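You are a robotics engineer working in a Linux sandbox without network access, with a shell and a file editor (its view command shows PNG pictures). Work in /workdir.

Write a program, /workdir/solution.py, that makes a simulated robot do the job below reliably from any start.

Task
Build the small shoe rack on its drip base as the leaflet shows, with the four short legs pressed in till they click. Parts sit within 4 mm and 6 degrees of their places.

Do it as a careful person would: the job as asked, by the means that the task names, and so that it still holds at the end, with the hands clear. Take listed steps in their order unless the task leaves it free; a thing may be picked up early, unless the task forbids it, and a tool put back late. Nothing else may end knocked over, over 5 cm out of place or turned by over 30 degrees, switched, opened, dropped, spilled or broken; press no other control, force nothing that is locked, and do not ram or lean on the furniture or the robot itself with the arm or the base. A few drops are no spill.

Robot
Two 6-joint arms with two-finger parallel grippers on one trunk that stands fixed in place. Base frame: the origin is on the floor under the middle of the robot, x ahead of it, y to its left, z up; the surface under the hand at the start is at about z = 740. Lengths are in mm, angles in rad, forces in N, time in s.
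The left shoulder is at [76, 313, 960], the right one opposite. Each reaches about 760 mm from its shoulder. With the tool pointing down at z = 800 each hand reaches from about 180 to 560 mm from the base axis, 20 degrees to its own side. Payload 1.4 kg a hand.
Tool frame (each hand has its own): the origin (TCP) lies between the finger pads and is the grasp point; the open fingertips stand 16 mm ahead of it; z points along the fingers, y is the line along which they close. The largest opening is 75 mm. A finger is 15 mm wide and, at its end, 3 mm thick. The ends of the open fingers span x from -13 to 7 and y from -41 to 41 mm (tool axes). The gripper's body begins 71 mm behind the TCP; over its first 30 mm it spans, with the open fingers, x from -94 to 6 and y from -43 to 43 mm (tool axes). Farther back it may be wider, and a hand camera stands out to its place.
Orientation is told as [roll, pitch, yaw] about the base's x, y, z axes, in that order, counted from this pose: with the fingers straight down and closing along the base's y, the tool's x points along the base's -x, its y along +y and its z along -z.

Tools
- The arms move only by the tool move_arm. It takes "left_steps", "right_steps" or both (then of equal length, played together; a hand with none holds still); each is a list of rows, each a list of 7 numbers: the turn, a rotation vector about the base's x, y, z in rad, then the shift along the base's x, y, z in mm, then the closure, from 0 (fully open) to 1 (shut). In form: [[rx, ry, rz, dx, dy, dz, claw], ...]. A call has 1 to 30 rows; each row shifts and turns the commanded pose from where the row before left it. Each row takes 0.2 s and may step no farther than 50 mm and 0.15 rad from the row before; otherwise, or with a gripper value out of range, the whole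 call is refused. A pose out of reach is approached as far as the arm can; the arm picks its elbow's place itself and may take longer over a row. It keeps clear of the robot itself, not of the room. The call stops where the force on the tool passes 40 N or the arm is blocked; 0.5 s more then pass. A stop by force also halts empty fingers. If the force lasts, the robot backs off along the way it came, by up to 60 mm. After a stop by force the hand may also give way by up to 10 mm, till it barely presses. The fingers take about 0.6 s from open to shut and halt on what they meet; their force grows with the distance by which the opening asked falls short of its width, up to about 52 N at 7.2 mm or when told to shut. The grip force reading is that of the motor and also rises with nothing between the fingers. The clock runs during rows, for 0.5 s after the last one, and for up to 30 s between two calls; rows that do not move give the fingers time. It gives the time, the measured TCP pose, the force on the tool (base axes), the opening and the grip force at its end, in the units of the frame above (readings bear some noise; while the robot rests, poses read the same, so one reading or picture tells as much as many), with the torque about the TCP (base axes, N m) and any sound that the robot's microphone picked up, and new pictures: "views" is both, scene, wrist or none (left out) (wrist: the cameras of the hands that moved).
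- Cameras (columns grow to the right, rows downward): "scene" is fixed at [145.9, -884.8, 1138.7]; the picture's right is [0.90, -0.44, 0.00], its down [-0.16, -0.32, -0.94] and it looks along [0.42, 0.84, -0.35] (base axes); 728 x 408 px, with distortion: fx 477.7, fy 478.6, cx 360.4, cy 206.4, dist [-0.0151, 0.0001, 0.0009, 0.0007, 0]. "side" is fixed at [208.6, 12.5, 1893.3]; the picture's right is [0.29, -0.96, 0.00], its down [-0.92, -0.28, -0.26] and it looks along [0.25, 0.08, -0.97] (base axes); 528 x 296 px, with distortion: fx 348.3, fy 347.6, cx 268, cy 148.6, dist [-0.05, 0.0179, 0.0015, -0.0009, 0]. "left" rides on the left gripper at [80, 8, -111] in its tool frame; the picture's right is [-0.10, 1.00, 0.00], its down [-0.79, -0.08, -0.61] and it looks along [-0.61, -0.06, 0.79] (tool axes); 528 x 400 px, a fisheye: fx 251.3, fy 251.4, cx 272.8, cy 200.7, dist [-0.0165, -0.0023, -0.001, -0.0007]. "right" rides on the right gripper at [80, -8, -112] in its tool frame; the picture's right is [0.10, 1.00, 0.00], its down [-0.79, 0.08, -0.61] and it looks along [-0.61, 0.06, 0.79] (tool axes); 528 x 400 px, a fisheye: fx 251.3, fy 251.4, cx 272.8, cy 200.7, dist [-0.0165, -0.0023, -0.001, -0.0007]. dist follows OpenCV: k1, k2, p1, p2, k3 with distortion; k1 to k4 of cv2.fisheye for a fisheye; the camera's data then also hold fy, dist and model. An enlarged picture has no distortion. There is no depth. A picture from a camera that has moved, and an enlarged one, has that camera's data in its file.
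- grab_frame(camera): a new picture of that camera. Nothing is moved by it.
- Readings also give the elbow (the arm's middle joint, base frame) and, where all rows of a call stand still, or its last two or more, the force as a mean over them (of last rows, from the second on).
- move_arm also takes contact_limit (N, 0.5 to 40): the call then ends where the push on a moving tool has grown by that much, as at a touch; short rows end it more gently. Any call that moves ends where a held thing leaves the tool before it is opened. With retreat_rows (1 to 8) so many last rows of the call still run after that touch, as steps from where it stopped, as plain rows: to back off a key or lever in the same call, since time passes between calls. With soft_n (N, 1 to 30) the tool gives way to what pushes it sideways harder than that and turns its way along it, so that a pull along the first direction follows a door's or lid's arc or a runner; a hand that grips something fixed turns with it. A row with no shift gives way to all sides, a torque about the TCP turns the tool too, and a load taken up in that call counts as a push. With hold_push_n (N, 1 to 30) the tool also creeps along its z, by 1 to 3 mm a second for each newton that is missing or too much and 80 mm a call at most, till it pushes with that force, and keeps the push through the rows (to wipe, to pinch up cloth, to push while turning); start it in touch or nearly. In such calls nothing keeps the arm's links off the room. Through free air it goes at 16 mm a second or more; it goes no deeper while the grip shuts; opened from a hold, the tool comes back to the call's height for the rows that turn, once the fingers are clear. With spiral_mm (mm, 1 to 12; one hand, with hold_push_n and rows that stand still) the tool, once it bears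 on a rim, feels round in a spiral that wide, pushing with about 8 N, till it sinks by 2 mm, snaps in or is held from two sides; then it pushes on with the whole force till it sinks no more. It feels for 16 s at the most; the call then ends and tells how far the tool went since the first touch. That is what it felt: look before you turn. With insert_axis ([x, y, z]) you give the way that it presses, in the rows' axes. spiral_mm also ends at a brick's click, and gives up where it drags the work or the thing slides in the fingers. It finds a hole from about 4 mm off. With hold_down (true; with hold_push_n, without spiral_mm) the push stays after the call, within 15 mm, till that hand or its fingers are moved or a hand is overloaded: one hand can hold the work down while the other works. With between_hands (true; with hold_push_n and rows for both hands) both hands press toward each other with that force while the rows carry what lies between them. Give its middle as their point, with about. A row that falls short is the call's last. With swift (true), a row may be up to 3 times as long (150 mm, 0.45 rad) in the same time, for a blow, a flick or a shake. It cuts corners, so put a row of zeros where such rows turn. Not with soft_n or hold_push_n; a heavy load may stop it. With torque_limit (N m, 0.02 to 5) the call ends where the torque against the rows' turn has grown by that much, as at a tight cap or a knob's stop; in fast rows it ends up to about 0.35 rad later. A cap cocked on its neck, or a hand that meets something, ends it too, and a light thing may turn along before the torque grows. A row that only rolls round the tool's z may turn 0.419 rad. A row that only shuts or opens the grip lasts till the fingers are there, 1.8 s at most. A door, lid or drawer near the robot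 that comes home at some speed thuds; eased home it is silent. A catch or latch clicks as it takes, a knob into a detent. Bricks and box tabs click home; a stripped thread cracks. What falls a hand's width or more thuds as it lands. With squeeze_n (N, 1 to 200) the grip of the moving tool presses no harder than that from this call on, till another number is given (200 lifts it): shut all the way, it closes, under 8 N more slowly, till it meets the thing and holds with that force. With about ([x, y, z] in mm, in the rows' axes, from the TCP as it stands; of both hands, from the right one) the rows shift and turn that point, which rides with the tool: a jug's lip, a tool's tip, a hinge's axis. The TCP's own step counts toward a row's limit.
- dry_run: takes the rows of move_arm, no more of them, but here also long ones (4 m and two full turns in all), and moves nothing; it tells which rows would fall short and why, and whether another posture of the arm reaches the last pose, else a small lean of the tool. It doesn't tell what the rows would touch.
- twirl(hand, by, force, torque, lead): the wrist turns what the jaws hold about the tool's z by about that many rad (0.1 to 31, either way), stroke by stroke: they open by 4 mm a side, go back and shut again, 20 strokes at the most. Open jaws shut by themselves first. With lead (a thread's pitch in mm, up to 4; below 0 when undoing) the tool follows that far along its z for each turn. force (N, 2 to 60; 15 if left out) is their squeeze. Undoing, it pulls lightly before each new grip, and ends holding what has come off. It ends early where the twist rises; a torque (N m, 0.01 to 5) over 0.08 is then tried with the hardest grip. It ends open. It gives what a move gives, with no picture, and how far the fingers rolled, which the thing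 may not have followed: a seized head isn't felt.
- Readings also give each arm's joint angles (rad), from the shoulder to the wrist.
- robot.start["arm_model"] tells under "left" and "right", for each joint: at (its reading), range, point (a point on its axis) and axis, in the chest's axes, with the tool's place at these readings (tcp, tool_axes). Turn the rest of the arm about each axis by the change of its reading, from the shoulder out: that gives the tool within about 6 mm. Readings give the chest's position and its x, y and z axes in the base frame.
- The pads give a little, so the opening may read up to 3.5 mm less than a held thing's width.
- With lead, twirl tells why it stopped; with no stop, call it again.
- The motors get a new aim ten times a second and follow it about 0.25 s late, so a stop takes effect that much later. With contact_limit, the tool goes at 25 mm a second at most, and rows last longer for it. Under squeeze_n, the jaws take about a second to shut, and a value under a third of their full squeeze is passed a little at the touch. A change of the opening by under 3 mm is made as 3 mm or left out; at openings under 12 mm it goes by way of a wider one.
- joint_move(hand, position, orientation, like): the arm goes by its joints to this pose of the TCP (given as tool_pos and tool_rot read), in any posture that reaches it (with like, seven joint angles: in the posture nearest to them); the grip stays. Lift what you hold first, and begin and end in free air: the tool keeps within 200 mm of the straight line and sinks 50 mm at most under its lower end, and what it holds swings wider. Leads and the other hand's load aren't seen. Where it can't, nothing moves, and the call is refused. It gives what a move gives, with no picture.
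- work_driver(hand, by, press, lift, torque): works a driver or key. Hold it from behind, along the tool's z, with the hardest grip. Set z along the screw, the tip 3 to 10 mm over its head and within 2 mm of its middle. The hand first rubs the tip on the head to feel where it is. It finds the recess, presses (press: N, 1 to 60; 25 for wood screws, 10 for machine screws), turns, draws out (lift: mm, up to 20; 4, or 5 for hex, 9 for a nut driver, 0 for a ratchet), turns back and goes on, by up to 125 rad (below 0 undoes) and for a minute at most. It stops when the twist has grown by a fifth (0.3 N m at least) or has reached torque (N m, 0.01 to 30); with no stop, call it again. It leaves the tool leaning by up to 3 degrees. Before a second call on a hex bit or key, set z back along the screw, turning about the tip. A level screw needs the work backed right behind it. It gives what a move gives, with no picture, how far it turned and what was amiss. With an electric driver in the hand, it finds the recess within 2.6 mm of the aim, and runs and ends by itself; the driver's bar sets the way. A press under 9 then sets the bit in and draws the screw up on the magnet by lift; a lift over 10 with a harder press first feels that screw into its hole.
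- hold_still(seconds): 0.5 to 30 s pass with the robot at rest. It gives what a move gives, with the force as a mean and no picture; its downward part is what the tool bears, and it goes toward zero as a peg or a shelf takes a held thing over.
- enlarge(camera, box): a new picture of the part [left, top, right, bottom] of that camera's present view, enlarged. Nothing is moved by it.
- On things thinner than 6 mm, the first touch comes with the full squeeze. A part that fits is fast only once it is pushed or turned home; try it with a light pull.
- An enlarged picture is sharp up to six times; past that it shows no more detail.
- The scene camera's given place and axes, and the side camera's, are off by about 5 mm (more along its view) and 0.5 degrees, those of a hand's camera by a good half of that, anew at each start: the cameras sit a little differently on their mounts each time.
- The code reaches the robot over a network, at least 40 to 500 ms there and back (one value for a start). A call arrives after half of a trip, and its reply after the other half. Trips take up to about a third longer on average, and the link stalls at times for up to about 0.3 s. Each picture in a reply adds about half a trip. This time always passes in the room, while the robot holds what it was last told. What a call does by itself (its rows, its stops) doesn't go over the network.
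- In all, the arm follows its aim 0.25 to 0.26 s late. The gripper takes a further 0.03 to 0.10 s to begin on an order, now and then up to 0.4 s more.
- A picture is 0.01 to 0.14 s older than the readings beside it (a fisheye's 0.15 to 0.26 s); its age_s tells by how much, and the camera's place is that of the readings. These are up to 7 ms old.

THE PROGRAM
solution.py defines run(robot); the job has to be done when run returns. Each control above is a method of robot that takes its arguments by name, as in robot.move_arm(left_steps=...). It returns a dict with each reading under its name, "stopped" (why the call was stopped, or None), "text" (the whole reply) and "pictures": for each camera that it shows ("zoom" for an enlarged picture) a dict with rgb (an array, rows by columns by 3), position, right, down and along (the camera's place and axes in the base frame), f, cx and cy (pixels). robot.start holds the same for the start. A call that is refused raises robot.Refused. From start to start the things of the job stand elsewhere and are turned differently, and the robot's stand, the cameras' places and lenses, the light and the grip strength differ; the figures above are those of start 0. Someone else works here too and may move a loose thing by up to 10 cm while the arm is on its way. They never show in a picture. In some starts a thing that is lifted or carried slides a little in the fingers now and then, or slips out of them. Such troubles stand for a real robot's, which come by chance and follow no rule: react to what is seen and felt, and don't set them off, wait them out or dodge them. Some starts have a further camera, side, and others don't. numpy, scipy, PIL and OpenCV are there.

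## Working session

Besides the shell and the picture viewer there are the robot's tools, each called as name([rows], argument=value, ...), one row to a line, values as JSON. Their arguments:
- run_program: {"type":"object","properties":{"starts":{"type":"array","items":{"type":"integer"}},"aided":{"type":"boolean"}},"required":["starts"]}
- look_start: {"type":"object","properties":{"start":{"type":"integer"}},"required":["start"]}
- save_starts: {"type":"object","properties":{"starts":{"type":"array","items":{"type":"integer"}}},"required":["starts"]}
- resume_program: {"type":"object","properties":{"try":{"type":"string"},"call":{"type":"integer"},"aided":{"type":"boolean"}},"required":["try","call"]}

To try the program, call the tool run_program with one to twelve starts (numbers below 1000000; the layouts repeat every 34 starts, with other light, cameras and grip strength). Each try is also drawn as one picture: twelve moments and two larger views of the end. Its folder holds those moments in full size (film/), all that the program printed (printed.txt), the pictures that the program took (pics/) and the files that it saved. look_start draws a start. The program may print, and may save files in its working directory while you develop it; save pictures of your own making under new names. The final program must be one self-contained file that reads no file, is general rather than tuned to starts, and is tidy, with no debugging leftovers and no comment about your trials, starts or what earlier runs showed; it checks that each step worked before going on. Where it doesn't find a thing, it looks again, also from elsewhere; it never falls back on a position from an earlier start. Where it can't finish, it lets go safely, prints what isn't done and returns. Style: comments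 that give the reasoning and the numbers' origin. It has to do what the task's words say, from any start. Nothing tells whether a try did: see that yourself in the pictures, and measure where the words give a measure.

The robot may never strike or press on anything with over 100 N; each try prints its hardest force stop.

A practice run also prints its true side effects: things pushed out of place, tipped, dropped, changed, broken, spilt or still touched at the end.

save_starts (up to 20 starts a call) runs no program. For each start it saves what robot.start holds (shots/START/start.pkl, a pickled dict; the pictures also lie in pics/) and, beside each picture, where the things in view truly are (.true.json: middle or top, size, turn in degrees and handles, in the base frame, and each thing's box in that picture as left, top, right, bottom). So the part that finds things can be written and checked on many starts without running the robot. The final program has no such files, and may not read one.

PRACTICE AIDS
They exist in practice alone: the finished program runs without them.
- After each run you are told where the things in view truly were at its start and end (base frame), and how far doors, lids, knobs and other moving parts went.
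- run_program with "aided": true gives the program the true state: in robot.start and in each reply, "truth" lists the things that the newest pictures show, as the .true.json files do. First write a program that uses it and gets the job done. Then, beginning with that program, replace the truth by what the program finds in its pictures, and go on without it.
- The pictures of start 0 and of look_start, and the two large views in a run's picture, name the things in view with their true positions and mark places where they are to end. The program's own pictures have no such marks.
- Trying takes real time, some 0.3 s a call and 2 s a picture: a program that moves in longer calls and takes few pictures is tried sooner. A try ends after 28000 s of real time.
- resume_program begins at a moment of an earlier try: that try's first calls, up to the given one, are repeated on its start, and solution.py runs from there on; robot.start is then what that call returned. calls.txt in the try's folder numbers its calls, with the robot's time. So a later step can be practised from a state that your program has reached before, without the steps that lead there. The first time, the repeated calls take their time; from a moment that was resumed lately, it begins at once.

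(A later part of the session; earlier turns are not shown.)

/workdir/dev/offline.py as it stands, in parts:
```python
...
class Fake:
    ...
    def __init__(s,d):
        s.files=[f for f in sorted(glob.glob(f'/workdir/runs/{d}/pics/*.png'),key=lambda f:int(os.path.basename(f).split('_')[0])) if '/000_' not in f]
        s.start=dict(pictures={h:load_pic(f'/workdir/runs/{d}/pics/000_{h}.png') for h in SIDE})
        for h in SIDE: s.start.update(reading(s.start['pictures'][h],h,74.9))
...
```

run_program(starts=[216,217,218,219,220,221,222,223,224,225,226,227])

```text
start 216: the program ran to its end; ended at 1696 s after 731 calls; force stops 0; side effects: none; picture: runs/057_start216/film.png
truly, at the start (base frame, mm): drip base middle [578.0, 80.0, 754.0], turned -83.0 degrees; long post middle [584.0, 490.0, 811.0], turned -103.0 degrees; long post middle [573.0, 444.0, 811.0], turned -103.0 degrees; long post middle [563.0, 399.0, 811.0], turned -103.0 degrees; long post middle [552.0, 354.0, 811.0], turned -103.0 degrees; side bar middle [337.0, 222.0, 762.0], turned -10.0 degrees; side bar middle [342.0, -8.0, 762.0], turned -173.0 degrees; shelf rod middle [578.0, -183.0, 763.0], turned 0.0 degrees; shelf rod middle [577.0, -221.0, 763.0], turned 0.0 degrees; shelf rod middle [577.0, -259.0, 763.0], turned 0.0 degrees; side bar middle [413.0, 210.0, 762.0], turned -179.0 degrees; side bar middle [404.0, -27.0, 762.0], turned 7.0 degrees; shelf rod middle [577.0, -297.0, 763.0], turned 0.0 degrees; shelf rod middle [576.0, -335.0, 763.0], turned 0.0 degrees; shelf rod middle [576.0, -373.0, 763.0], turned 0.0 degrees; hoop handle middle [446.0, 451.0, 784.0], turned -13.0 degrees
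truly, at the end (base frame, mm): drip base middle [578.0, 80.0, 754.0], turned -83.0 degrees; long post middle [491.0, 226.0, 877.0], turned -128.0 degrees; long post middle [528.0, -82.0, 877.0], turned -158.0 degrees; long post middle [630.0, 243.0, 877.0], turned -113.0 degrees; long post middle [666.0, -65.0, 877.0], turned -146.0 degrees; side bar middle [560.0, 234.0, 944.0], turned -83.0 degrees; side bar middle [597.0, -74.0, 810.0], turned 97.0 degrees; shelf rod middle [618.0, 86.0, 951.0], turned 97.0 degrees; shelf rod middle [538.0, 77.0, 817.0], turned 97.0 degrees; shelf rod middle [539.0, 76.0, 951.0], turned 97.0 degrees; side bar middle [560.0, 234.0, 810.0], turned -83.0 degrees; side bar middle [597.0, -74.0, 944.0], turned 97.0 degrees; shelf rod middle [579.0, 81.0, 951.0], turned 97.0 degrees; shelf rod middle [619.0, 85.0, 817.0], turned 97.0 degrees; shelf rod middle [578.0, 80.0, 817.0], turned 97.0 degrees; hoop handle middle [597.0, -74.0, 984.0], turned 97.0 degrees

start 217: the program ran to its end; ended at 2180 s after 884 calls; force stops 0; side effects: none; picture: runs/057_start217/film.png
truly, at the start (base frame, mm): drip base middle [574.0, -21.0, 754.0], turned 87.0 degrees; long post middle [487.0, 445.0, 811.0], turned -90.0 degrees; long post middle [487.0, 398.0, 811.0], turned -90.0 degrees; long post middle [487.0, 351.0, 811.0], turned -90.0 degrees; long post middle [487.0, 305.0, 811.0], turned -90.0 degrees; side bar middle [398.0, -7.0, 762.0], turned 6.0 degrees; side bar middle [274.0, -171.0, 762.0], turned 177.0 degrees; shelf rod middle [554.0, -270.0, 763.0], turned 7.0 degrees; shelf rod middle [559.0, -308.0, 763.0], turned 7.0 degrees; shelf rod middle [563.0, -345.0, 763.0], turned 7.0 degrees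; side bar middle [367.0, 165.0, 762.0], turned 144.0 degrees; side bar middle [342.0, -121.0, 762.0], turned 0.0 degrees; shelf rod middle [568.0, -383.0, 763.0], turned 7.0 degrees; shelf rod middle [573.0, -421.0, 763.0], turned 7.0 degrees; shelf rod middle [577.0, -459.0, 763.0], turned 7.0 degrees; hoop handle middle [362.0, 374.0, 784.0], turned 0.0 degrees
truly, at the end (base frame, mm): drip base middle [574.0, -21.0, 754.0], turned 87.0 degrees; long post middle [651.0, 131.0, 877.0], turned -152.0 degrees; long post middle [497.0, -172.0, 877.0], turned -153.0 degrees; long post middle [511.0, 137.0, 877.0], turned -108.0 degrees; long post middle [637.0, -179.0, 877.0], turned -123.0 degrees; side bar middle [567.0, -176.0, 944.0], turned 87.0 degrees; side bar middle [582.0, 134.0, 810.0], turned -92.0 degrees; shelf rod middle [614.0, -23.0, 817.0], turned 87.0 degrees; shelf rod middle [574.0, -21.0, 817.0], turned 87.0 degrees; shelf rod middle [574.0, -22.0, 951.0], turned 87.0 degrees; side bar middle [567.0, -176.0, 810.0], turned 87.0 degrees; side bar middle [581.0, 134.0, 944.0], turned -93.0 degrees; shelf rod middle [534.0, -21.0, 951.0], turned 87.0 degrees; shelf rod middle [534.0, -19.0, 817.0], turned 87.0 degrees; shelf rod middle [614.0, -24.0, 951.0], turned 87.0 degrees; hoop handle middle [567.0, -176.0, 984.0], turned -93.0 degrees
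Trying anew: the rod doesn't go in.
Trying anew: a rod's end isn't in its pocket.
Trying anew: the rod isn't where it was.
Trying anew: the bar stands elsewhere than it seemed.
Trying anew: the bar is the other way round.
Trying anew: the bar isn't where it was.

start 218: the program ran to its end; ended at 2516 s after 1095 calls; force stops 0; side effects: none; picture: runs/057_start218/film.png
truly, at the start (base frame, mm): drip base middle [617.0, -41.0, 754.0], turned -76.0 degrees; long post middle [576.0, 370.0, 811.0], turned -93.0 degrees; long post middle [574.0, 323.0, 811.0], turned -93.0 degrees; long post middle [571.0, 276.0, 811.0], turned -93.0 degrees; long post middle [568.0, 230.0, 811.0], turned -93.0 degrees; side bar middle [379.0, 105.0, 762.0], turned 3.0 degrees; side bar middle [386.0, -166.0, 762.0], turned -163.0 degrees; shelf rod middle [501.0, -327.0, 763.0], turned -2.0 degrees; shelf rod middle [499.0, -365.0, 763.0], turned -2.0 degrees; shelf rod middle [498.0, -403.0, 763.0], turned -2.0 degrees; side bar middle [447.0, 75.0, 762.0], turned -175.0 degrees; side bar middle [448.0, -155.0, 762.0], turned 0.0 degrees; shelf rod middle [496.0, -441.0, 763.0], turned -2.0 degrees; shelf rod middle [495.0, -479.0, 763.0], turned -2.0 degrees; shelf rod middle [493.0, -517.0, 763.0], turned -2.0 degrees; hoop handle middle [447.0, 307.0, 784.0], turned -3.0 degrees
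truly, at the end (base frame, mm): drip base middle [617.0, -41.0, 754.0], turned -76.0 degrees; long post middle [588.0, -208.0, 877.0], turned -104.0 degrees; long post middle [511.0, 92.0, 877.0], turned -121.0 degrees; long post middle [646.0, 126.0, 877.0], turned -105.0 degrees; long post middle [723.0, -174.0, 877.0], turned -136.0 degrees; side bar middle [655.0, -191.0, 944.0], turned 104.0 degrees; side bar middle [579.0, 109.0, 810.0], turned -76.0 degrees; shelf rod middle [655.0, -30.0, 817.0], turned 104.0 degrees; shelf rod middle [617.0, -40.0, 817.0], turned 104.0 degrees; shelf rod middle [616.0, -40.0, 951.0], turned -76.0 degrees; side bar middle [656.0, -191.0, 810.0], turned 104.0 degrees; side bar middle [578.0, 109.0, 944.0], turned -76.0 degrees; shelf rod middle [578.0, -50.0, 951.0], turned 104.0 degrees; shelf rod middle [579.0, -51.0, 817.0], turned 104.0 degrees; shelf rod middle [656.0, -30.0, 951.0], turned 104.0 degrees; hoop handle middle [655.0, -191.0, 984.0], turned -76.0 degrees
Trying anew: the rod doesn't go in.
Trying anew: the rod doesn't go in.
Trying anew: the rod doesn't go in.
Trying anew: the rod doesn't go in.
Trying anew: the rod doesn't go in.
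Trying anew: the rod doesn't go in.

start 219: the program ran to its end; ended at 1539 s after 691 calls; force stops 0; side effects: none; picture: runs/057_start219/film.png
truly, at the start (base frame, mm): drip base middle [510.0, -65.0, 754.0], turned -87.0 degrees; long post middle [558.0, 391.0, 811.0], turned -97.0 degrees; long post middle [552.0, 345.0, 811.0], turned -97.0 degrees; long post middle [546.0, 299.0, 811.0], turned -97.0 degrees; long post middle [541.0, 252.0, 811.0], turned -97.0 degrees; side bar middle [274.0, 89.0, 762.0], turned -15.0 degrees; side bar middle [269.0, -164.0, 762.0], turned -176.0 degrees; shelf rod middle [513.0, -331.0, 763.0], turned 14.0 degrees; shelf rod middle [522.0, -368.0, 763.0], turned 14.0 degrees; shelf rod middle [531.0, -405.0, 763.0], turned 14.0 degrees; side bar middle [348.0, 68.0, 762.0], turned 172.0 degrees; side bar middle [345.0, -152.0, 762.0], turned 7.0 degrees; shelf rod middle [540.0, -442.0, 763.0], turned 14.0 degrees; shelf rod middle [549.0, -479.0, 763.0], turned 14.0 degrees; shelf rod middle [559.0, -515.0, 763.0], turned 14.0 degrees; hoop handle middle [425.0, 337.0, 784.0], turned -7.0 degrees
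truly, at the end (base frame, mm): drip base middle [510.0, -64.0, 754.0], turned -87.0 degrees; long post middle [432.0, 87.0, 877.0], turned -132.0 degrees; long post middle [572.0, 94.0, 877.0], turned -132.0 degrees; long post middle [448.0, -223.0, 877.0], turned -147.0 degrees; long post middle [588.0, -216.0, 877.0], turned -133.0 degrees; side bar middle [502.0, 91.0, 944.0], turned -87.0 degrees; side bar middle [518.0, -220.0, 944.0], turned 93.0 degrees; shelf rod middle [550.0, -62.0, 817.0], turned 93.0 degrees; shelf rod middle [510.0, -65.0, 817.0], turned 93.0 degrees; shelf rod middle [511.0, -66.0, 951.0], turned 93.0 degrees; side bar middle [518.0, -219.0, 810.0], turned 93.0 degrees; side bar middle [502.0, 91.0, 810.0], turned -87.0 degrees; shelf rod middle [470.0, -68.0, 951.0], turned 93.0 degrees; shelf rod middle [471.0, -67.0, 817.0], turned 93.0 degrees; shelf rod middle [550.0, -64.0, 951.0], turned 93.0 degrees; hoop handle middle [518.0, -220.0, 984.0], turned -87.0 degrees
Trying anew: the rod doesn't sit in its place.

start 220: the program ran to its end; ended at 1929 s after 779 calls; force stops 0; side effects: none; picture: runs/057_start220/film.png
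truly, at the start (base frame, mm): drip base middle [605.0, -75.0, 754.0], turned -91.0 degrees; long post middle [614.0, 413.0, 811.0], turned -87.0 degrees; long post middle [617.0, 366.0, 811.0], turned -87.0 degrees; long post middle [619.0, 320.0, 811.0], turned -87.0 degrees; long post middle [622.0, 273.0, 811.0], turned -87.0 degrees; side bar middle [291.0, -159.0, 762.0], turned 180.0 degrees; side bar middle [345.0, -148.0, 762.0], turned 175.0 degrees; shelf rod middle [517.0, -322.0, 763.0], turned -8.0 degrees; shelf rod middle [511.0, -359.0, 763.0], turned -8.0 degrees; shelf rod middle [506.0, -397.0, 763.0], turned -8.0 degrees; side bar middle [379.0, 121.0, 762.0], turned -159.0 degrees; side bar middle [451.0, -131.0, 762.0], turned -13.0 degrees; shelf rod middle [500.0, -435.0, 763.0], turned -8.0 degrees; shelf rod middle [495.0, -472.0, 763.0], turned -8.0 degrees; shelf rod middle [490.0, -510.0, 763.0], turned -8.0 degrees; hoop handle middle [493.0, 336.0, 784.0], turned 3.0 degrees
truly, at the end (base frame, mm): drip base middle [606.0, -75.0, 754.0], turned -91.0 degrees; long post middle [533.0, -228.0, 877.0], turned -120.0 degrees; long post middle [678.0, 79.0, 877.0], turned -106.0 degrees; long post middle [673.0, -231.0, 877.0], turned 179.0 degrees; long post middle [538.0, 81.0, 877.0], turned -106.0 degrees; side bar middle [608.0, 80.0, 810.0], turned -91.0 degrees; side bar middle [603.0, -230.0, 810.0], turned 89.0 degrees; shelf rod middle [606.0, -75.0, 817.0], turned 89.0 degrees; shelf rod middle [645.0, -76.0, 817.0], turned 89.0 degrees; shelf rod middle [605.0, -74.0, 951.0], turned 89.0 degrees; side bar middle [607.0, 80.0, 944.0], turned -91.0 degrees; side bar middle [603.0, -230.0, 944.0], turned 89.0 degrees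; shelf rod middle [566.0, -74.0, 951.0], turned 89.0 degrees; shelf rod middle [566.0, -75.0, 817.0], turned 89.0 degrees; shelf rod middle [645.0, -77.0, 951.0], turned 89.0 degrees; hoop handle middle [608.0, 80.0, 984.0], turned -91.0 degrees

start 221: the program ran to its end; ended at 1838 s after 754 calls; force stops 0; side effects: none; picture: runs/057_start221/film.png
truly, at the start (base frame, mm): drip base middle [557.0, 33.0, 754.0], turned -90.0 degrees; long post middle [578.0, 503.0, 811.0], turned -65.0 degrees; long post middle [598.0, 460.0, 811.0], turned -65.0 degrees; long post middle [618.0, 418.0, 811.0], turned -65.0 degrees; long post middle [638.0, 376.0, 811.0], turned -65.0 degrees; side bar middle [250.0, -21.0, 762.0], turned -179.0 degrees; side bar middle [302.0, -66.0, 762.0], turned 176.0 degrees; shelf rod middle [526.0, -242.0, 763.0], turned 21.0 degrees; shelf rod middle [539.0, -278.0, 763.0], turned 21.0 degrees; shelf rod middle [552.0, -313.0, 763.0], turned 21.0 degrees; side bar middle [408.0, 127.0, 762.0], turned -176.0 degrees; side bar middle [366.0, -64.0, 762.0], turned -2.0 degrees; shelf rod middle [566.0, -349.0, 763.0], turned 21.0 degrees; shelf rod middle [579.0, -384.0, 763.0], turned 21.0 degrees; shelf rod middle [593.0, -420.0, 763.0], turned 21.0 degrees; hoop handle middle [495.0, 386.0, 784.0], turned 25.0 degrees
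truly, at the end (base frame, mm): drip base middle [558.0, 33.0, 754.0], turned -90.0 degrees; long post middle [629.0, 188.0, 877.0], turned -61.0 degrees; long post middle [489.0, 189.0, 877.0], turned -90.0 degrees; long post middle [487.0, -122.0, 877.0], turned -121.0 degrees; long post middle [627.0, -122.0, 877.0], turned -135.0 degrees; side bar middle [559.0, 188.0, 944.0], turned -90.0 degrees; side bar middle [557.0, -122.0, 810.0], turned 90.0 degrees; shelf rod middle [598.0, 34.0, 817.0], turned 90.0 degrees; shelf rod middle [559.0, 34.0, 817.0], turned 90.0 degrees; shelf rod middle [557.0, 34.0, 951.0], turned 90.0 degrees; side bar middle [559.0, 188.0, 810.0], turned -90.0 degrees; side bar middle [557.0, -122.0, 944.0], turned 90.0 degrees; shelf rod middle [518.0, 34.0, 951.0], turned 90.0 degrees; shelf rod middle [518.0, 34.0, 817.0], turned 90.0 degrees; shelf rod middle [598.0, 34.0, 951.0], turned 90.0 degrees; hoop handle middle [559.0, 188.0, 984.0], turned 90.0 degrees
Trying anew: a rod's end isn't in its pocket.

start 222: the program ran to its end; ended at 1618 s after 676 calls; force stops 0; side effects: none; picture: runs/057_start222/film.png
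truly, at the start (base frame, mm): drip base middle [474.0, 41.0, 754.0], turned -89.0 degrees; long post middle [488.0, 460.0, 811.0], turned -110.0 degrees; long post middle [472.0, 416.0, 811.0], turned -110.0 degrees; long post middle [455.0, 373.0, 811.0], turned -110.0 degrees; long post middle [439.0, 329.0, 811.0], turned -110.0 degrees; side bar middle [219.0, 142.0, 762.0], turned -13.0 degrees; side bar middle [240.0, -65.0, 762.0], turned -174.0 degrees; shelf rod middle [362.0, -227.0, 763.0], turned 4.0 degrees; shelf rod middle [364.0, -265.0, 763.0], turned 4.0 degrees; shelf rod middle [367.0, -303.0, 763.0], turned 4.0 degrees; side bar middle [310.0, 168.0, 762.0], turned -165.0 degrees; side bar middle [311.0, -87.0, 762.0], turned 12.0 degrees; shelf rod middle [369.0, -341.0, 763.0], turned 4.0 degrees; shelf rod middle [372.0, -379.0, 763.0], turned 4.0 degrees; shelf rod middle [374.0, -417.0, 763.0], turned 4.0 degrees; hoop handle middle [346.0, 438.0, 784.0], turned -20.0 degrees
truly, at the end (base frame, mm): drip base middle [475.0, 41.0, 754.0], turned -89.0 degrees; long post middle [401.0, 194.0, 877.0], turned -149.0 degrees; long post middle [408.0, -116.0, 877.0], turned -179.0 degrees; long post middle [541.0, 198.0, 877.0], turned -133.0 degrees; long post middle [548.0, -113.0, 877.0], turned -164.0 degrees; side bar middle [470.0, 196.0, 944.0], turned -89.0 degrees; side bar middle [471.0, 196.0, 810.0], turned -89.0 degrees; shelf rod middle [514.0, 44.0, 951.0], turned 91.0 degrees; shelf rod middle [435.0, 39.0, 817.0], turned 91.0 degrees; shelf rod middle [434.0, 41.0, 951.0], turned 91.0 degrees; side bar middle [478.0, -114.0, 810.0], turned 91.0 degrees; side bar middle [478.0, -115.0, 944.0], turned 91.0 degrees; shelf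 rod middle [474.0, 40.0, 951.0], turned 91.0 degrees; shelf rod middle [514.0, 43.0, 817.0], turned 91.0 degrees; shelf rod middle [474.0, 41.0, 817.0], turned 91.0 degrees; hoop handle middle [471.0, 196.0, 984.0], turned -89.0 degrees

start 223: the program ran to its end; ended at 1710 s after 779 calls; force stops 0; side effects: none; picture: runs/057_start223/film.png
truly, at the start (base frame, mm): drip base middle [469.0, 23.0, 754.0], turned -78.0 degrees; long post middle [424.0, 454.0, 811.0], turned -78.0 degrees; long post middle [434.0, 408.0, 811.0], turned -78.0 degrees; long post middle [444.0, 362.0, 811.0], turned -78.0 degrees; long post middle [453.0, 317.0, 811.0], turned -78.0 degrees; side bar middle [215.0, 113.0, 762.0], turned -2.0 degrees; side bar middle [251.0, -177.0, 762.0], turned 177.0 degrees; shelf rod middle [492.0, -264.0, 763.0], turned -12.0 degrees; shelf rod middle [484.0, -301.0, 763.0], turned -12.0 degrees; shelf rod middle [476.0, -338.0, 763.0], turned -12.0 degrees; side bar middle [274.0, 94.0, 762.0], turned -170.0 degrees; side bar middle [298.0, -87.0, 762.0], turned -2.0 degrees; shelf rod middle [468.0, -376.0, 763.0], turned -12.0 degrees; shelf rod middle [460.0, -413.0, 763.0], turned -12.0 degrees; shelf rod middle [452.0, -450.0, 763.0], turned -12.0 degrees; hoop handle middle [316.0, 360.0, 784.0], turned 12.0 degrees
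truly, at the end (base frame, mm): drip base middle [470.0, 23.0, 754.0], turned -78.0 degrees; long post middle [432.0, -143.0, 877.0], turned -154.0 degrees; long post middle [370.0, 161.0, 877.0], turned -109.0 degrees; long post middle [569.0, -115.0, 877.0], turned -125.0 degrees; long post middle [507.0, 189.0, 877.0], turned -92.0 degrees; side bar middle [439.0, 175.0, 944.0], turned -78.0 degrees; side bar middle [439.0, 175.0, 810.0], turned -79.0 degrees; shelf rod middle [509.0, 31.0, 951.0], turned 102.0 degrees; shelf rod middle [430.0, 16.0, 817.0], turned 102.0 degrees; shelf rod middle [431.0, 14.0, 951.0], turned 101.0 degrees; side bar middle [501.0, -129.0, 810.0], turned 101.0 degrees; side bar middle [501.0, -129.0, 944.0], turned 101.0 degrees; shelf rod middle [470.0, 22.0, 951.0], turned 101.0 degrees; shelf rod middle [509.0, 30.0, 817.0], turned 102.0 degrees; shelf rod middle [470.0, 23.0, 817.0], turned 102.0 degrees; hoop handle middle [439.0, 175.0, 984.0], turned -78.0 degrees
Trying anew: the rod doesn't go in.

start 224: the program ran to its end; ended at 1727 s after 711 calls; force stops 0; side effects: none; picture: runs/057_start224/film.png
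truly, at the start (base frame, mm): drip base middle [595.0, -110.0, 754.0], turned -85.0 degrees; long post middle [622.0, 382.0, 811.0], turned -64.0 degrees; long post middle [643.0, 340.0, 811.0], turned -64.0 degrees; long post middle [664.0, 299.0, 811.0], turned -64.0 degrees; long post middle [684.0, 257.0, 811.0], turned -64.0 degrees; side bar middle [368.0, 11.0, 762.0], turned 2.0 degrees; side bar middle [388.0, -219.0, 762.0], turned 178.0 degrees; shelf rod middle [556.0, -363.0, 763.0], turned -14.0 degrees; shelf rod middle [546.0, -400.0, 763.0], turned -14.0 degrees; shelf rod middle [537.0, -437.0, 763.0], turned -14.0 degrees; side bar middle [426.0, 45.0, 762.0], turned 168.0 degrees; side bar middle [437.0, -185.0, 762.0], turned 6.0 degrees; shelf rod middle [528.0, -474.0, 763.0], turned -14.0 degrees; shelf rod middle [519.0, -510.0, 763.0], turned -14.0 degrees; shelf rod middle [510.0, -547.0, 763.0], turned -14.0 degrees; hoop handle middle [541.0, 264.0, 784.0], turned 26.0 degrees
truly, at the end (base frame, mm): drip base middle [595.0, -110.0, 754.0], turned -85.0 degrees; long post middle [679.0, -258.0, 877.0], turned 140.0 degrees; long post middle [652.0, 51.0, 877.0], turned -86.0 degrees; long post middle [512.0, 39.0, 877.0], turned -100.0 degrees; long post middle [540.0, -271.0, 877.0], turned -176.0 degrees; side bar middle [582.0, 45.0, 944.0], turned -85.0 degrees; side bar middle [609.0, -264.0, 944.0], turned 95.0 degrees; shelf rod middle [595.0, -110.0, 817.0], turned 95.0 degrees; shelf rod middle [636.0, -107.0, 817.0], turned 95.0 degrees; shelf rod middle [595.0, -111.0, 951.0], turned 95.0 degrees; side bar middle [609.0, -264.0, 810.0], turned 95.0 degrees; side bar middle [582.0, 45.0, 810.0], turned -85.0 degrees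; shelf rod middle [556.0, -114.0, 951.0], turned 95.0 degrees; shelf rod middle [555.0, -112.0, 817.0], turned 95.0 degrees; shelf rod middle [635.0, -107.0, 951.0], turned 95.0 degrees; hoop handle middle [609.0, -264.0, 984.0], turned -85.0 degrees

start 225: the program ran to its end; ended at 2137 s after 806 calls; force stops 0; side effects: none; picture: runs/057_start225/film.png
truly, at the start (base frame, mm): drip base middle [598.0, -31.0, 754.0], turned 87.0 degrees; long post middle [633.0, 374.0, 811.0], turned -108.0 degrees; long post middle [619.0, 330.0, 811.0], turned -108.0 degrees; long post middle [604.0, 285.0, 811.0], turned -108.0 degrees; long post middle [590.0, 241.0, 811.0], turned -108.0 degrees; side bar middle [321.0, 217.0, 762.0], turned -3.0 degrees; side bar middle [465.0, -33.0, 762.0], turned 180.0 degrees; shelf rod middle [485.0, -344.0, 763.0], turned 16.0 degrees; shelf rod middle [495.0, -381.0, 763.0], turned 16.0 degrees; shelf rod middle [506.0, -417.0, 763.0], turned 16.0 degrees; side bar middle [348.0, -65.0, 762.0], turned 173.0 degrees; side bar middle [420.0, -195.0, 762.0], turned -2.0 degrees; shelf rod middle [517.0, -453.0, 763.0], turned 16.0 degrees; shelf rod middle [527.0, -490.0, 763.0], turned 16.0 degrees; shelf rod middle [538.0, -526.0, 763.0], turned 16.0 degrees; hoop handle middle [493.0, 347.0, 784.0], turned -18.0 degrees
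truly, at the end (base frame, mm): drip base middle [599.0, -31.0, 754.0], turned 87.0 degrees; long post middle [521.0, -182.0, 877.0], turned 177.0 degrees; long post middle [537.0, 127.0, 877.0], turned -138.0 degrees; long post middle [660.0, -190.0, 877.0], turned 177.0 degrees; long post middle [677.0, 120.0, 877.0], turned -123.0 degrees; side bar middle [607.0, 124.0, 944.0], turned -93.0 degrees; side bar middle [607.0, 124.0, 810.0], turned -93.0 degrees; shelf rod middle [638.0, -35.0, 817.0], turned 87.0 degrees; shelf rod middle [599.0, -33.0, 817.0], turned 87.0 degrees; shelf rod middle [599.0, -32.0, 951.0], turned 87.0 degrees; side bar middle [591.0, -186.0, 810.0], turned 87.0 degrees; side bar middle [591.0, -186.0, 944.0], turned 87.0 degrees; shelf rod middle [559.0, -27.0, 951.0], turned 87.0 degrees; shelf rod middle [558.0, -31.0, 817.0], turned 87.0 degrees; shelf rod middle [639.0, -32.0, 951.0], turned 87.0 degrees; hoop handle middle [607.0, 124.0, 984.0], turned -93.0 degrees
Trying anew: the leg hasn't clicked.

start 226: the program ran to its end; ended at 2031 s after 775 calls; force stops 0; side effects: none; picture: runs/057_start226/film.png
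truly, at the start (base frame, mm): drip base middle [585.0, -55.0, 754.0], turned -105.0 degrees; long post middle [658.0, 411.0, 811.0], turned -74.0 degrees; long post middle [671.0, 366.0, 811.0], turned -74.0 degrees; long post middle [684.0, 321.0, 811.0], turned -74.0 degrees; long post middle [697.0, 277.0, 811.0], turned -74.0 degrees; side bar middle [356.0, 255.0, 762.0], turned -166.0 degrees; side bar middle [338.0, -129.0, 762.0], turned -11.0 degrees; shelf rod middle [520.0, -339.0, 763.0], turned 13.0 degrees; shelf rod middle [529.0, -376.0, 763.0], turned 13.0 degrees; shelf rod middle [537.0, -413.0, 763.0], turned 13.0 degrees; side bar middle [356.0, 52.0, 762.0], turned -178.0 degrees; side bar middle [407.0, -94.0, 762.0], turned -4.0 degrees; shelf rod middle [546.0, -450.0, 763.0], turned 13.0 degrees; shelf rod middle [555.0, -487.0, 763.0], turned 13.0 degrees; shelf rod middle [563.0, -524.0, 763.0], turned 13.0 degrees; hoop handle middle [558.0, 309.0, 784.0], turned 16.0 degrees
truly, at the end (base frame, mm): drip base middle [587.0, -55.0, 754.0], turned -105.0 degrees; long post middle [694.0, 77.0, 877.0], turned -105.0 degrees; long post middle [615.0, -223.0, 877.0], turned 150.0 degrees; long post middle [559.0, 113.0, 877.0], turned -90.0 degrees; long post middle [479.0, -187.0, 877.0], turned -120.0 degrees; side bar middle [547.0, -205.0, 810.0], turned 75.0 degrees; side bar middle [626.0, 95.0, 944.0], turned -105.0 degrees; shelf rod middle [626.0, -64.0, 817.0], turned 75.0 degrees; shelf rod middle [588.0, -54.0, 817.0], turned 75.0 degrees; shelf rod middle [587.0, -54.0, 951.0], turned 75.0 degrees; side bar middle [627.0, 95.0, 810.0], turned -105.0 degrees; side bar middle [547.0, -205.0, 944.0], turned 75.0 degrees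; shelf rod middle [548.0, -43.0, 951.0], turned 75.0 degrees; shelf rod middle [548.0, -44.0, 817.0], turned 75.0 degrees; shelf rod middle [625.0, -64.0, 951.0], turned 75.0 degrees; hoop handle middle [626.0, 95.0, 984.0], turned 75.0 degrees
Trying anew: the leg hasn't clicked.

start 227: the program ran to its end; ended at 2083 s after 780 calls; force stops 0; side effects: none; picture: runs/057_start227/film.png
truly, at the start (base frame, mm): drip base middle [644.0, -70.0, 754.0], turned 89.0 degrees; long post middle [716.0, 373.0, 811.0], turned -104.0 degrees; long post middle [705.0, 328.0, 811.0], turned -104.0 degrees; long post middle [693.0, 283.0, 811.0], turned -104.0 degrees; long post middle [682.0, 238.0, 811.0], turned -104.0 degrees; side bar middle [414.0, 161.0, 762.0], turned -91.0 degrees; side bar middle [397.0, -141.0, 762.0], turned 169.0 degrees; shelf rod middle [494.0, -297.0, 763.0], turned -7.0 degrees; shelf rod middle [489.0, -334.0, 763.0], turned -7.0 degrees; shelf rod middle [484.0, -372.0, 763.0], turned -7.0 degrees; side bar middle [408.0, 51.0, 762.0], turned -164.0 degrees; side bar middle [496.0, -53.0, 762.0], turned 1.0 degrees; shelf rod middle [479.0, -410.0, 763.0], turned -7.0 degrees; shelf rod middle [475.0, -447.0, 763.0], turned -7.0 degrees; shelf rod middle [470.0, -485.0, 763.0], turned -7.0 degrees; hoop handle middle [578.0, 336.0, 784.0], turned -14.0 degrees
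truly, at the end (base frame, mm): drip base middle [645.0, -70.0, 754.0], turned 89.0 degrees; long post middle [574.0, -225.0, 877.0], turned -101.0 degrees; long post middle [577.0, 86.0, 877.0], turned -121.0 degrees; long post middle [714.0, -226.0, 877.0], turned 165.0 degrees; long post middle [717.0, 84.0, 877.0], turned -121.0 degrees; side bar middle [647.0, 85.0, 944.0], turned -91.0 degrees; side bar middle [644.0, -225.0, 810.0], turned 89.0 degrees; shelf rod middle [646.0, -70.0, 817.0], turned 89.0 degrees; shelf rod middle [686.0, -70.0, 817.0], turned 89.0 degrees; shelf rod middle [645.0, -69.0, 951.0], turned 89.0 degrees; side bar middle [647.0, 85.0, 810.0], turned -91.0 degrees; side bar middle [644.0, -225.0, 944.0], turned 90.0 degrees; shelf rod middle [605.0, -69.0, 951.0], turned 89.0 degrees; shelf rod middle [606.0, -69.0, 817.0], turned 89.0 degrees; shelf rod middle [686.0, -69.0, 951.0], turned 89.0 degrees; hoop handle middle [648.0, 85.0, 984.0], turned -91.0 degrees
```

```bash
cd /workdir; ls runs/057_start218 runs/057_start218/film; cat tmp/m.py; for s in 216 217 218 219 220 221 222 223 224 225 226 227; do echo "$s: $(cat runs/057_start$s/printed.txt | tr '\n' ' ' | cut -c1-300)"; done
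```

```text
runs/057_start218:
calls.txt
film
film.png
pics
printed.txt
solution.py

runs/057_start218/film:
00_0s.png
01_63s.png
02_149s.png
03_239s.png
04_372s.png
05_575s.png
06_882s.png
07_1089s.png
08_1345s.png
09_1656s.png
10_2150s.png
11_2516s.png
import sys,cv2,numpy as np
fs=sys.argv[2:];n=int(sys.argv[1]);ims=[cv2.imread(f) for f in fs]
H=min(600,1300//((len(ims)+n-1)//n));ims=[cv2.resize(i,(int(i.shape[1]*H/i.shape[0]),H),interpolation=cv2.INTER_AREA) for i in ims]
for i,f in zip(ims,fs): cv2.putText(i,f.replace('runs/','').replace('start','').replace('/ov/',' ')[-24:],(4,16),0,.55,(255,255,255),2)
rows=[np.hstack(ims[k:k+n]) for k in range(0,len(ims),n)];W=max(r.shape[1] for r in rows)
cv2.imwrite('/workdir/tmp/a.png',np.vstack([np.pad(r,((0,0),(0,W-r.shape[1]),(0,0))) for r in rows]))
216: 
217: Trying anew: the rod doesn't go in. Trying anew: a rod's end isn't in its pocket. Trying anew: the rod isn't where it was. Trying anew: the bar stands elsewhere than it seemed. Trying anew: the bar is the other way round. Trying anew: the bar isn't where it was. 
218: Trying anew: the rod doesn't go in. Trying anew: the rod doesn't go in. Trying anew: the rod doesn't go in. Trying anew: the rod doesn't go in. Trying anew: the rod doesn't go in. Trying anew: the rod doesn't go in. 
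219: Trying anew: the rod doesn't sit in its place. 
220: 
221: Trying anew: a rod's end isn't in its pocket. 
222: 
223: Trying anew: the rod doesn't go in. 
224: 
225: Trying anew: the leg hasn't clicked. 
226: Trying anew: the leg hasn't clicked. 
227: 
```

View /workdir/runs/057_start218/film.png

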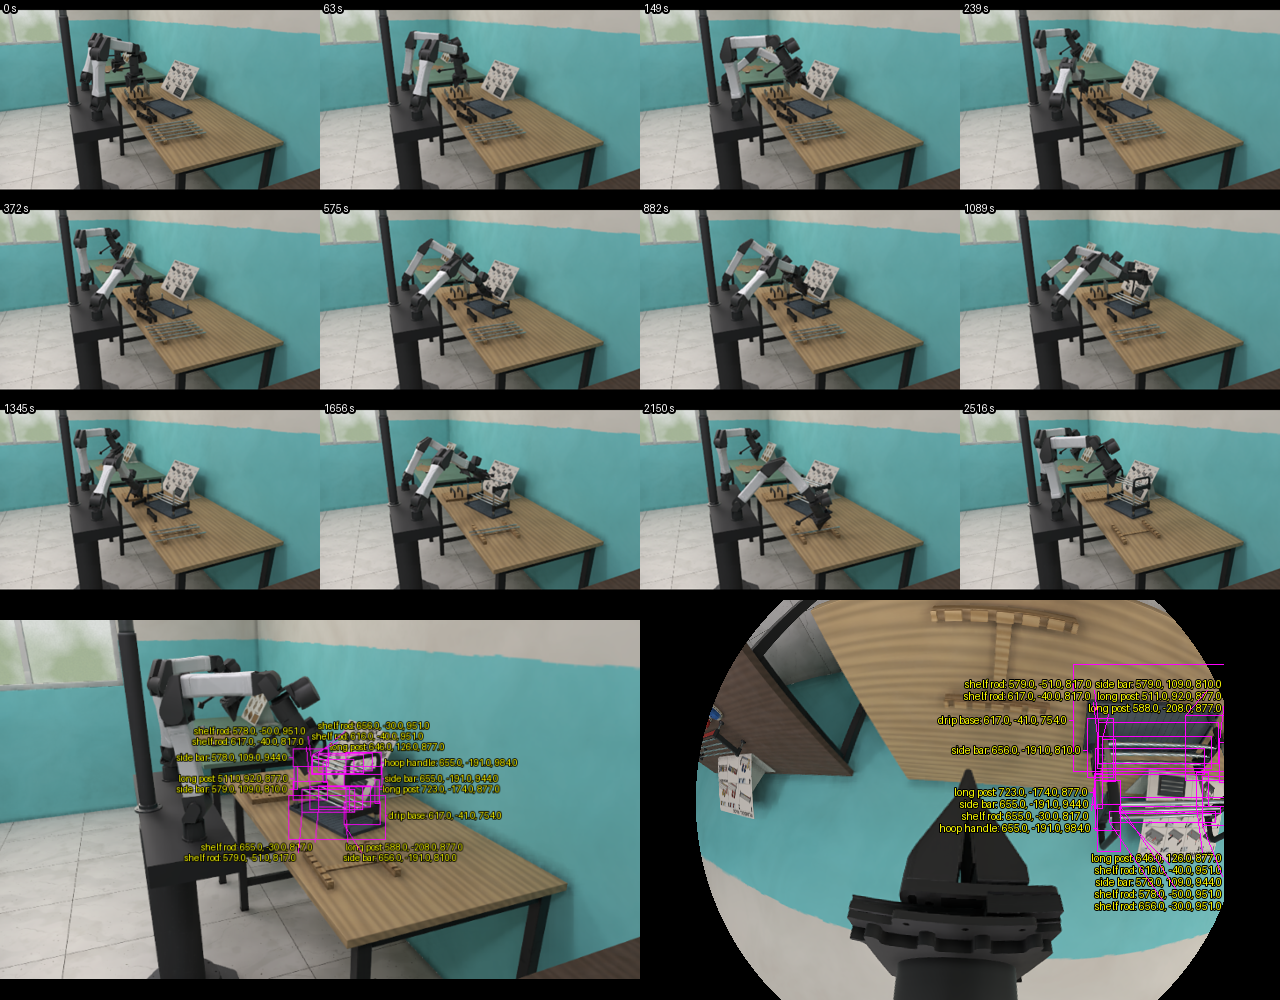

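```bash
cd /workdir; ls runs/057_start218/pics | tail -8; cat > tmp/last.py <<'E'
import sys,glob,cv2,numpy as np
ims=[]
for d in sys.argv[1:]:
    f=sorted(glob.glob(d+'/film/11_*.png'))[-1];im=cv2.imread(f)
    fs=sorted(p for p in glob.glob(d+'/pics/*.png')+glob.glob(d+'/pics/*.jpg') if 'zoom' not in p)
    w=cv2.imread(fs[-3]);w=w[:300]
    cv2.putText(w,d[-3:],(4,20),0,.7,(0,255,255),2);ims.append(w)
n=3;rows=[np.hstack(ims[k:k+n]) for k in range(0,len(ims),n)];W=max(r.shape[1] for r in rows)
cv2.imwrite('/workdir/tmp/a.png',np.vstack([np.pad(r,((0,0),(0,W-r.shape[1]),(0,0))) for r in rows]))
E
python3 tmp/last.py runs/057_start2*
```

```text
990_right.json
990_right.png
991_zoom.json
991_zoom.png
992_zoom.json
992_zoom.png
996_right.json
996_right.png
```

View /workdir/tmp/a.png

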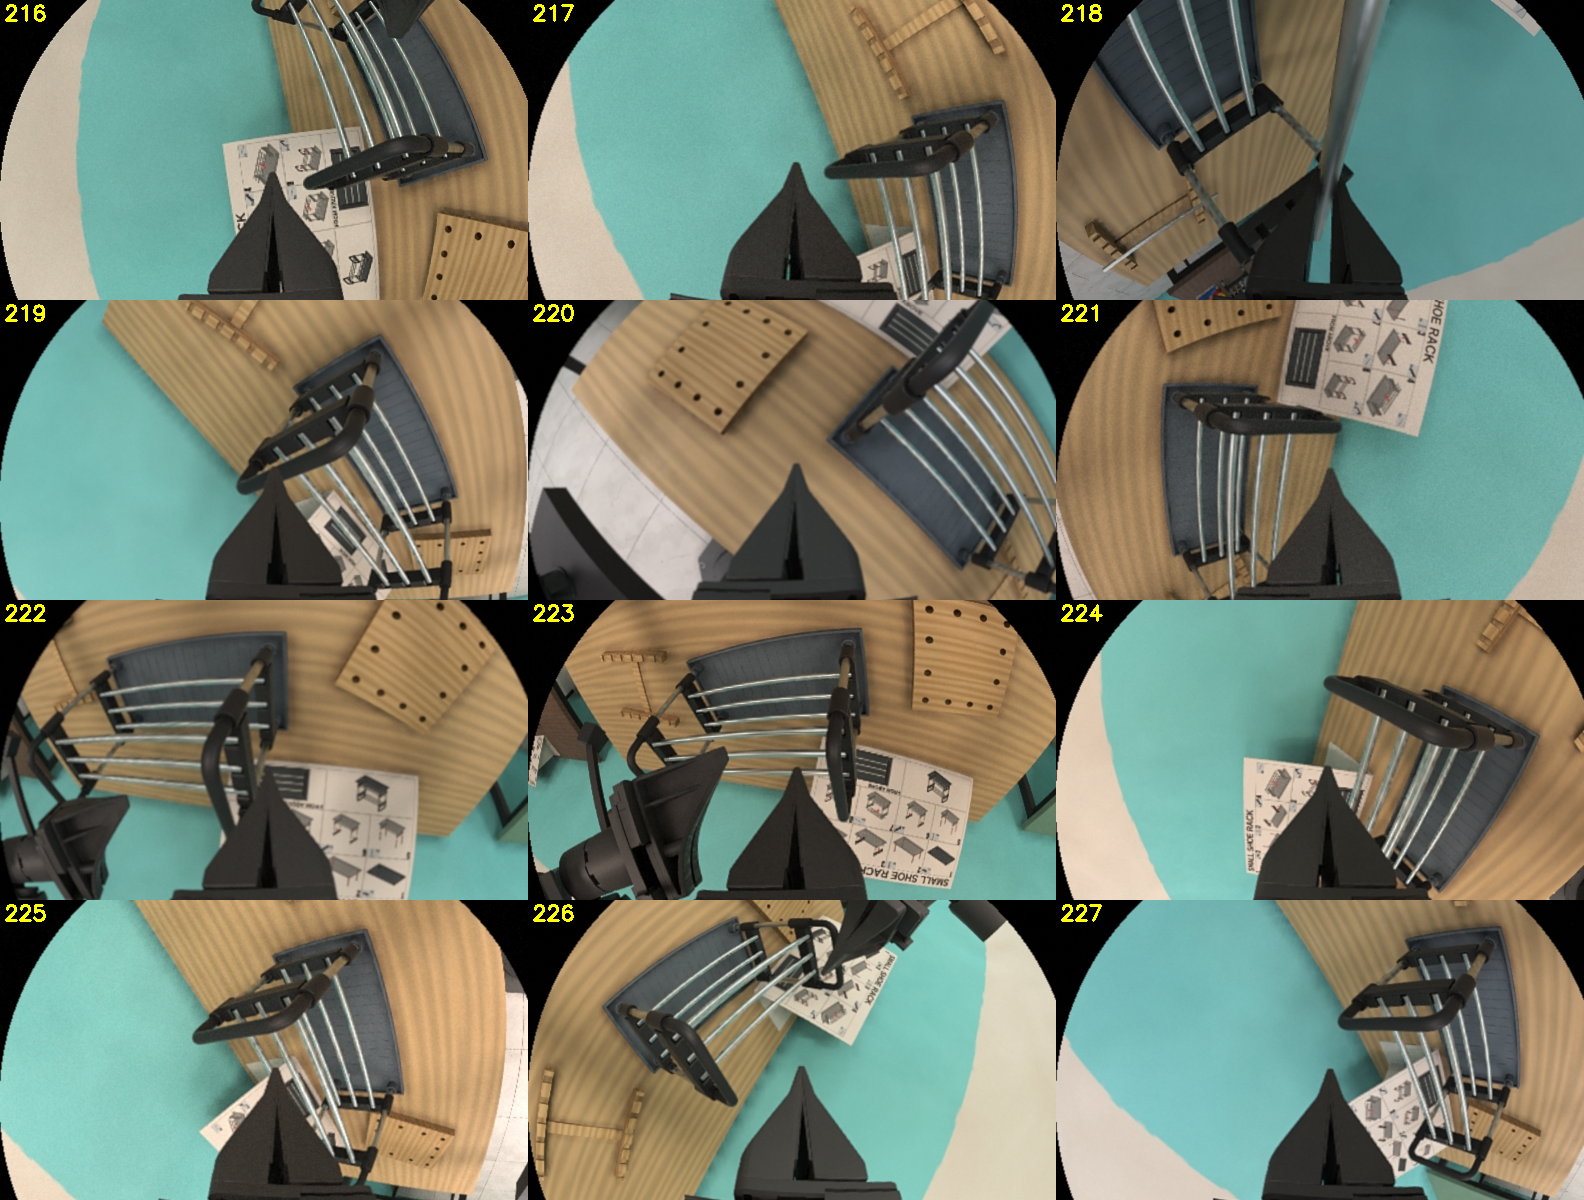

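```bash
cd /workdir; cat > tmp/last2.py <<'E'
import sys,glob,cv2,numpy as np,os
ims=[]
for d in sys.argv[1:]:
    f=sorted(glob.glob(d+'/film/11_*.png'))[-1];im=cv2.imread(f);H,W=im.shape[:2]
    w=cv2.resize(im[int(.22*H):int(.72*H),int(.33*W):int(.72*W)],(520,375),interpolation=cv2.INTER_CUBIC)
    cv2.putText(w,d[-3:],(4,20),0,.7,(0,255,255),2);ims.append(w)
n=3;rows=[np.hstack(ims[k:k+n]) for k in range(0,len(ims),n)];W=max(r.shape[1] for r in rows)
cv2.imwrite('/workdir/tmp/a.png',np.vstack([np.pad(r,((0,0),(0,W-r.shape[1]),(0,0))) for r in rows]))
E
python3 tmp/last2.py runs/057_start2*; for s in runs/057_start2*; do echo $s $(grep -c -i snap $s/calls.txt); done; tail -3 runs/057_start218/calls.txt | cut -c1-200
```

```text
runs/057_start216 0
runs/057_start217 0
runs/057_start218 0
runs/057_start219 0
runs/057_start220 0
runs/057_start221 0
runs/057_start222 0
runs/057_start223 0
runs/057_start224 0
runs/057_start225 0
runs/057_start226 0
runs/057_start227 0
1093 2509.8 s joint_move
1094 2510.6 s joint_move
1095 2515.7 s move_arm
```

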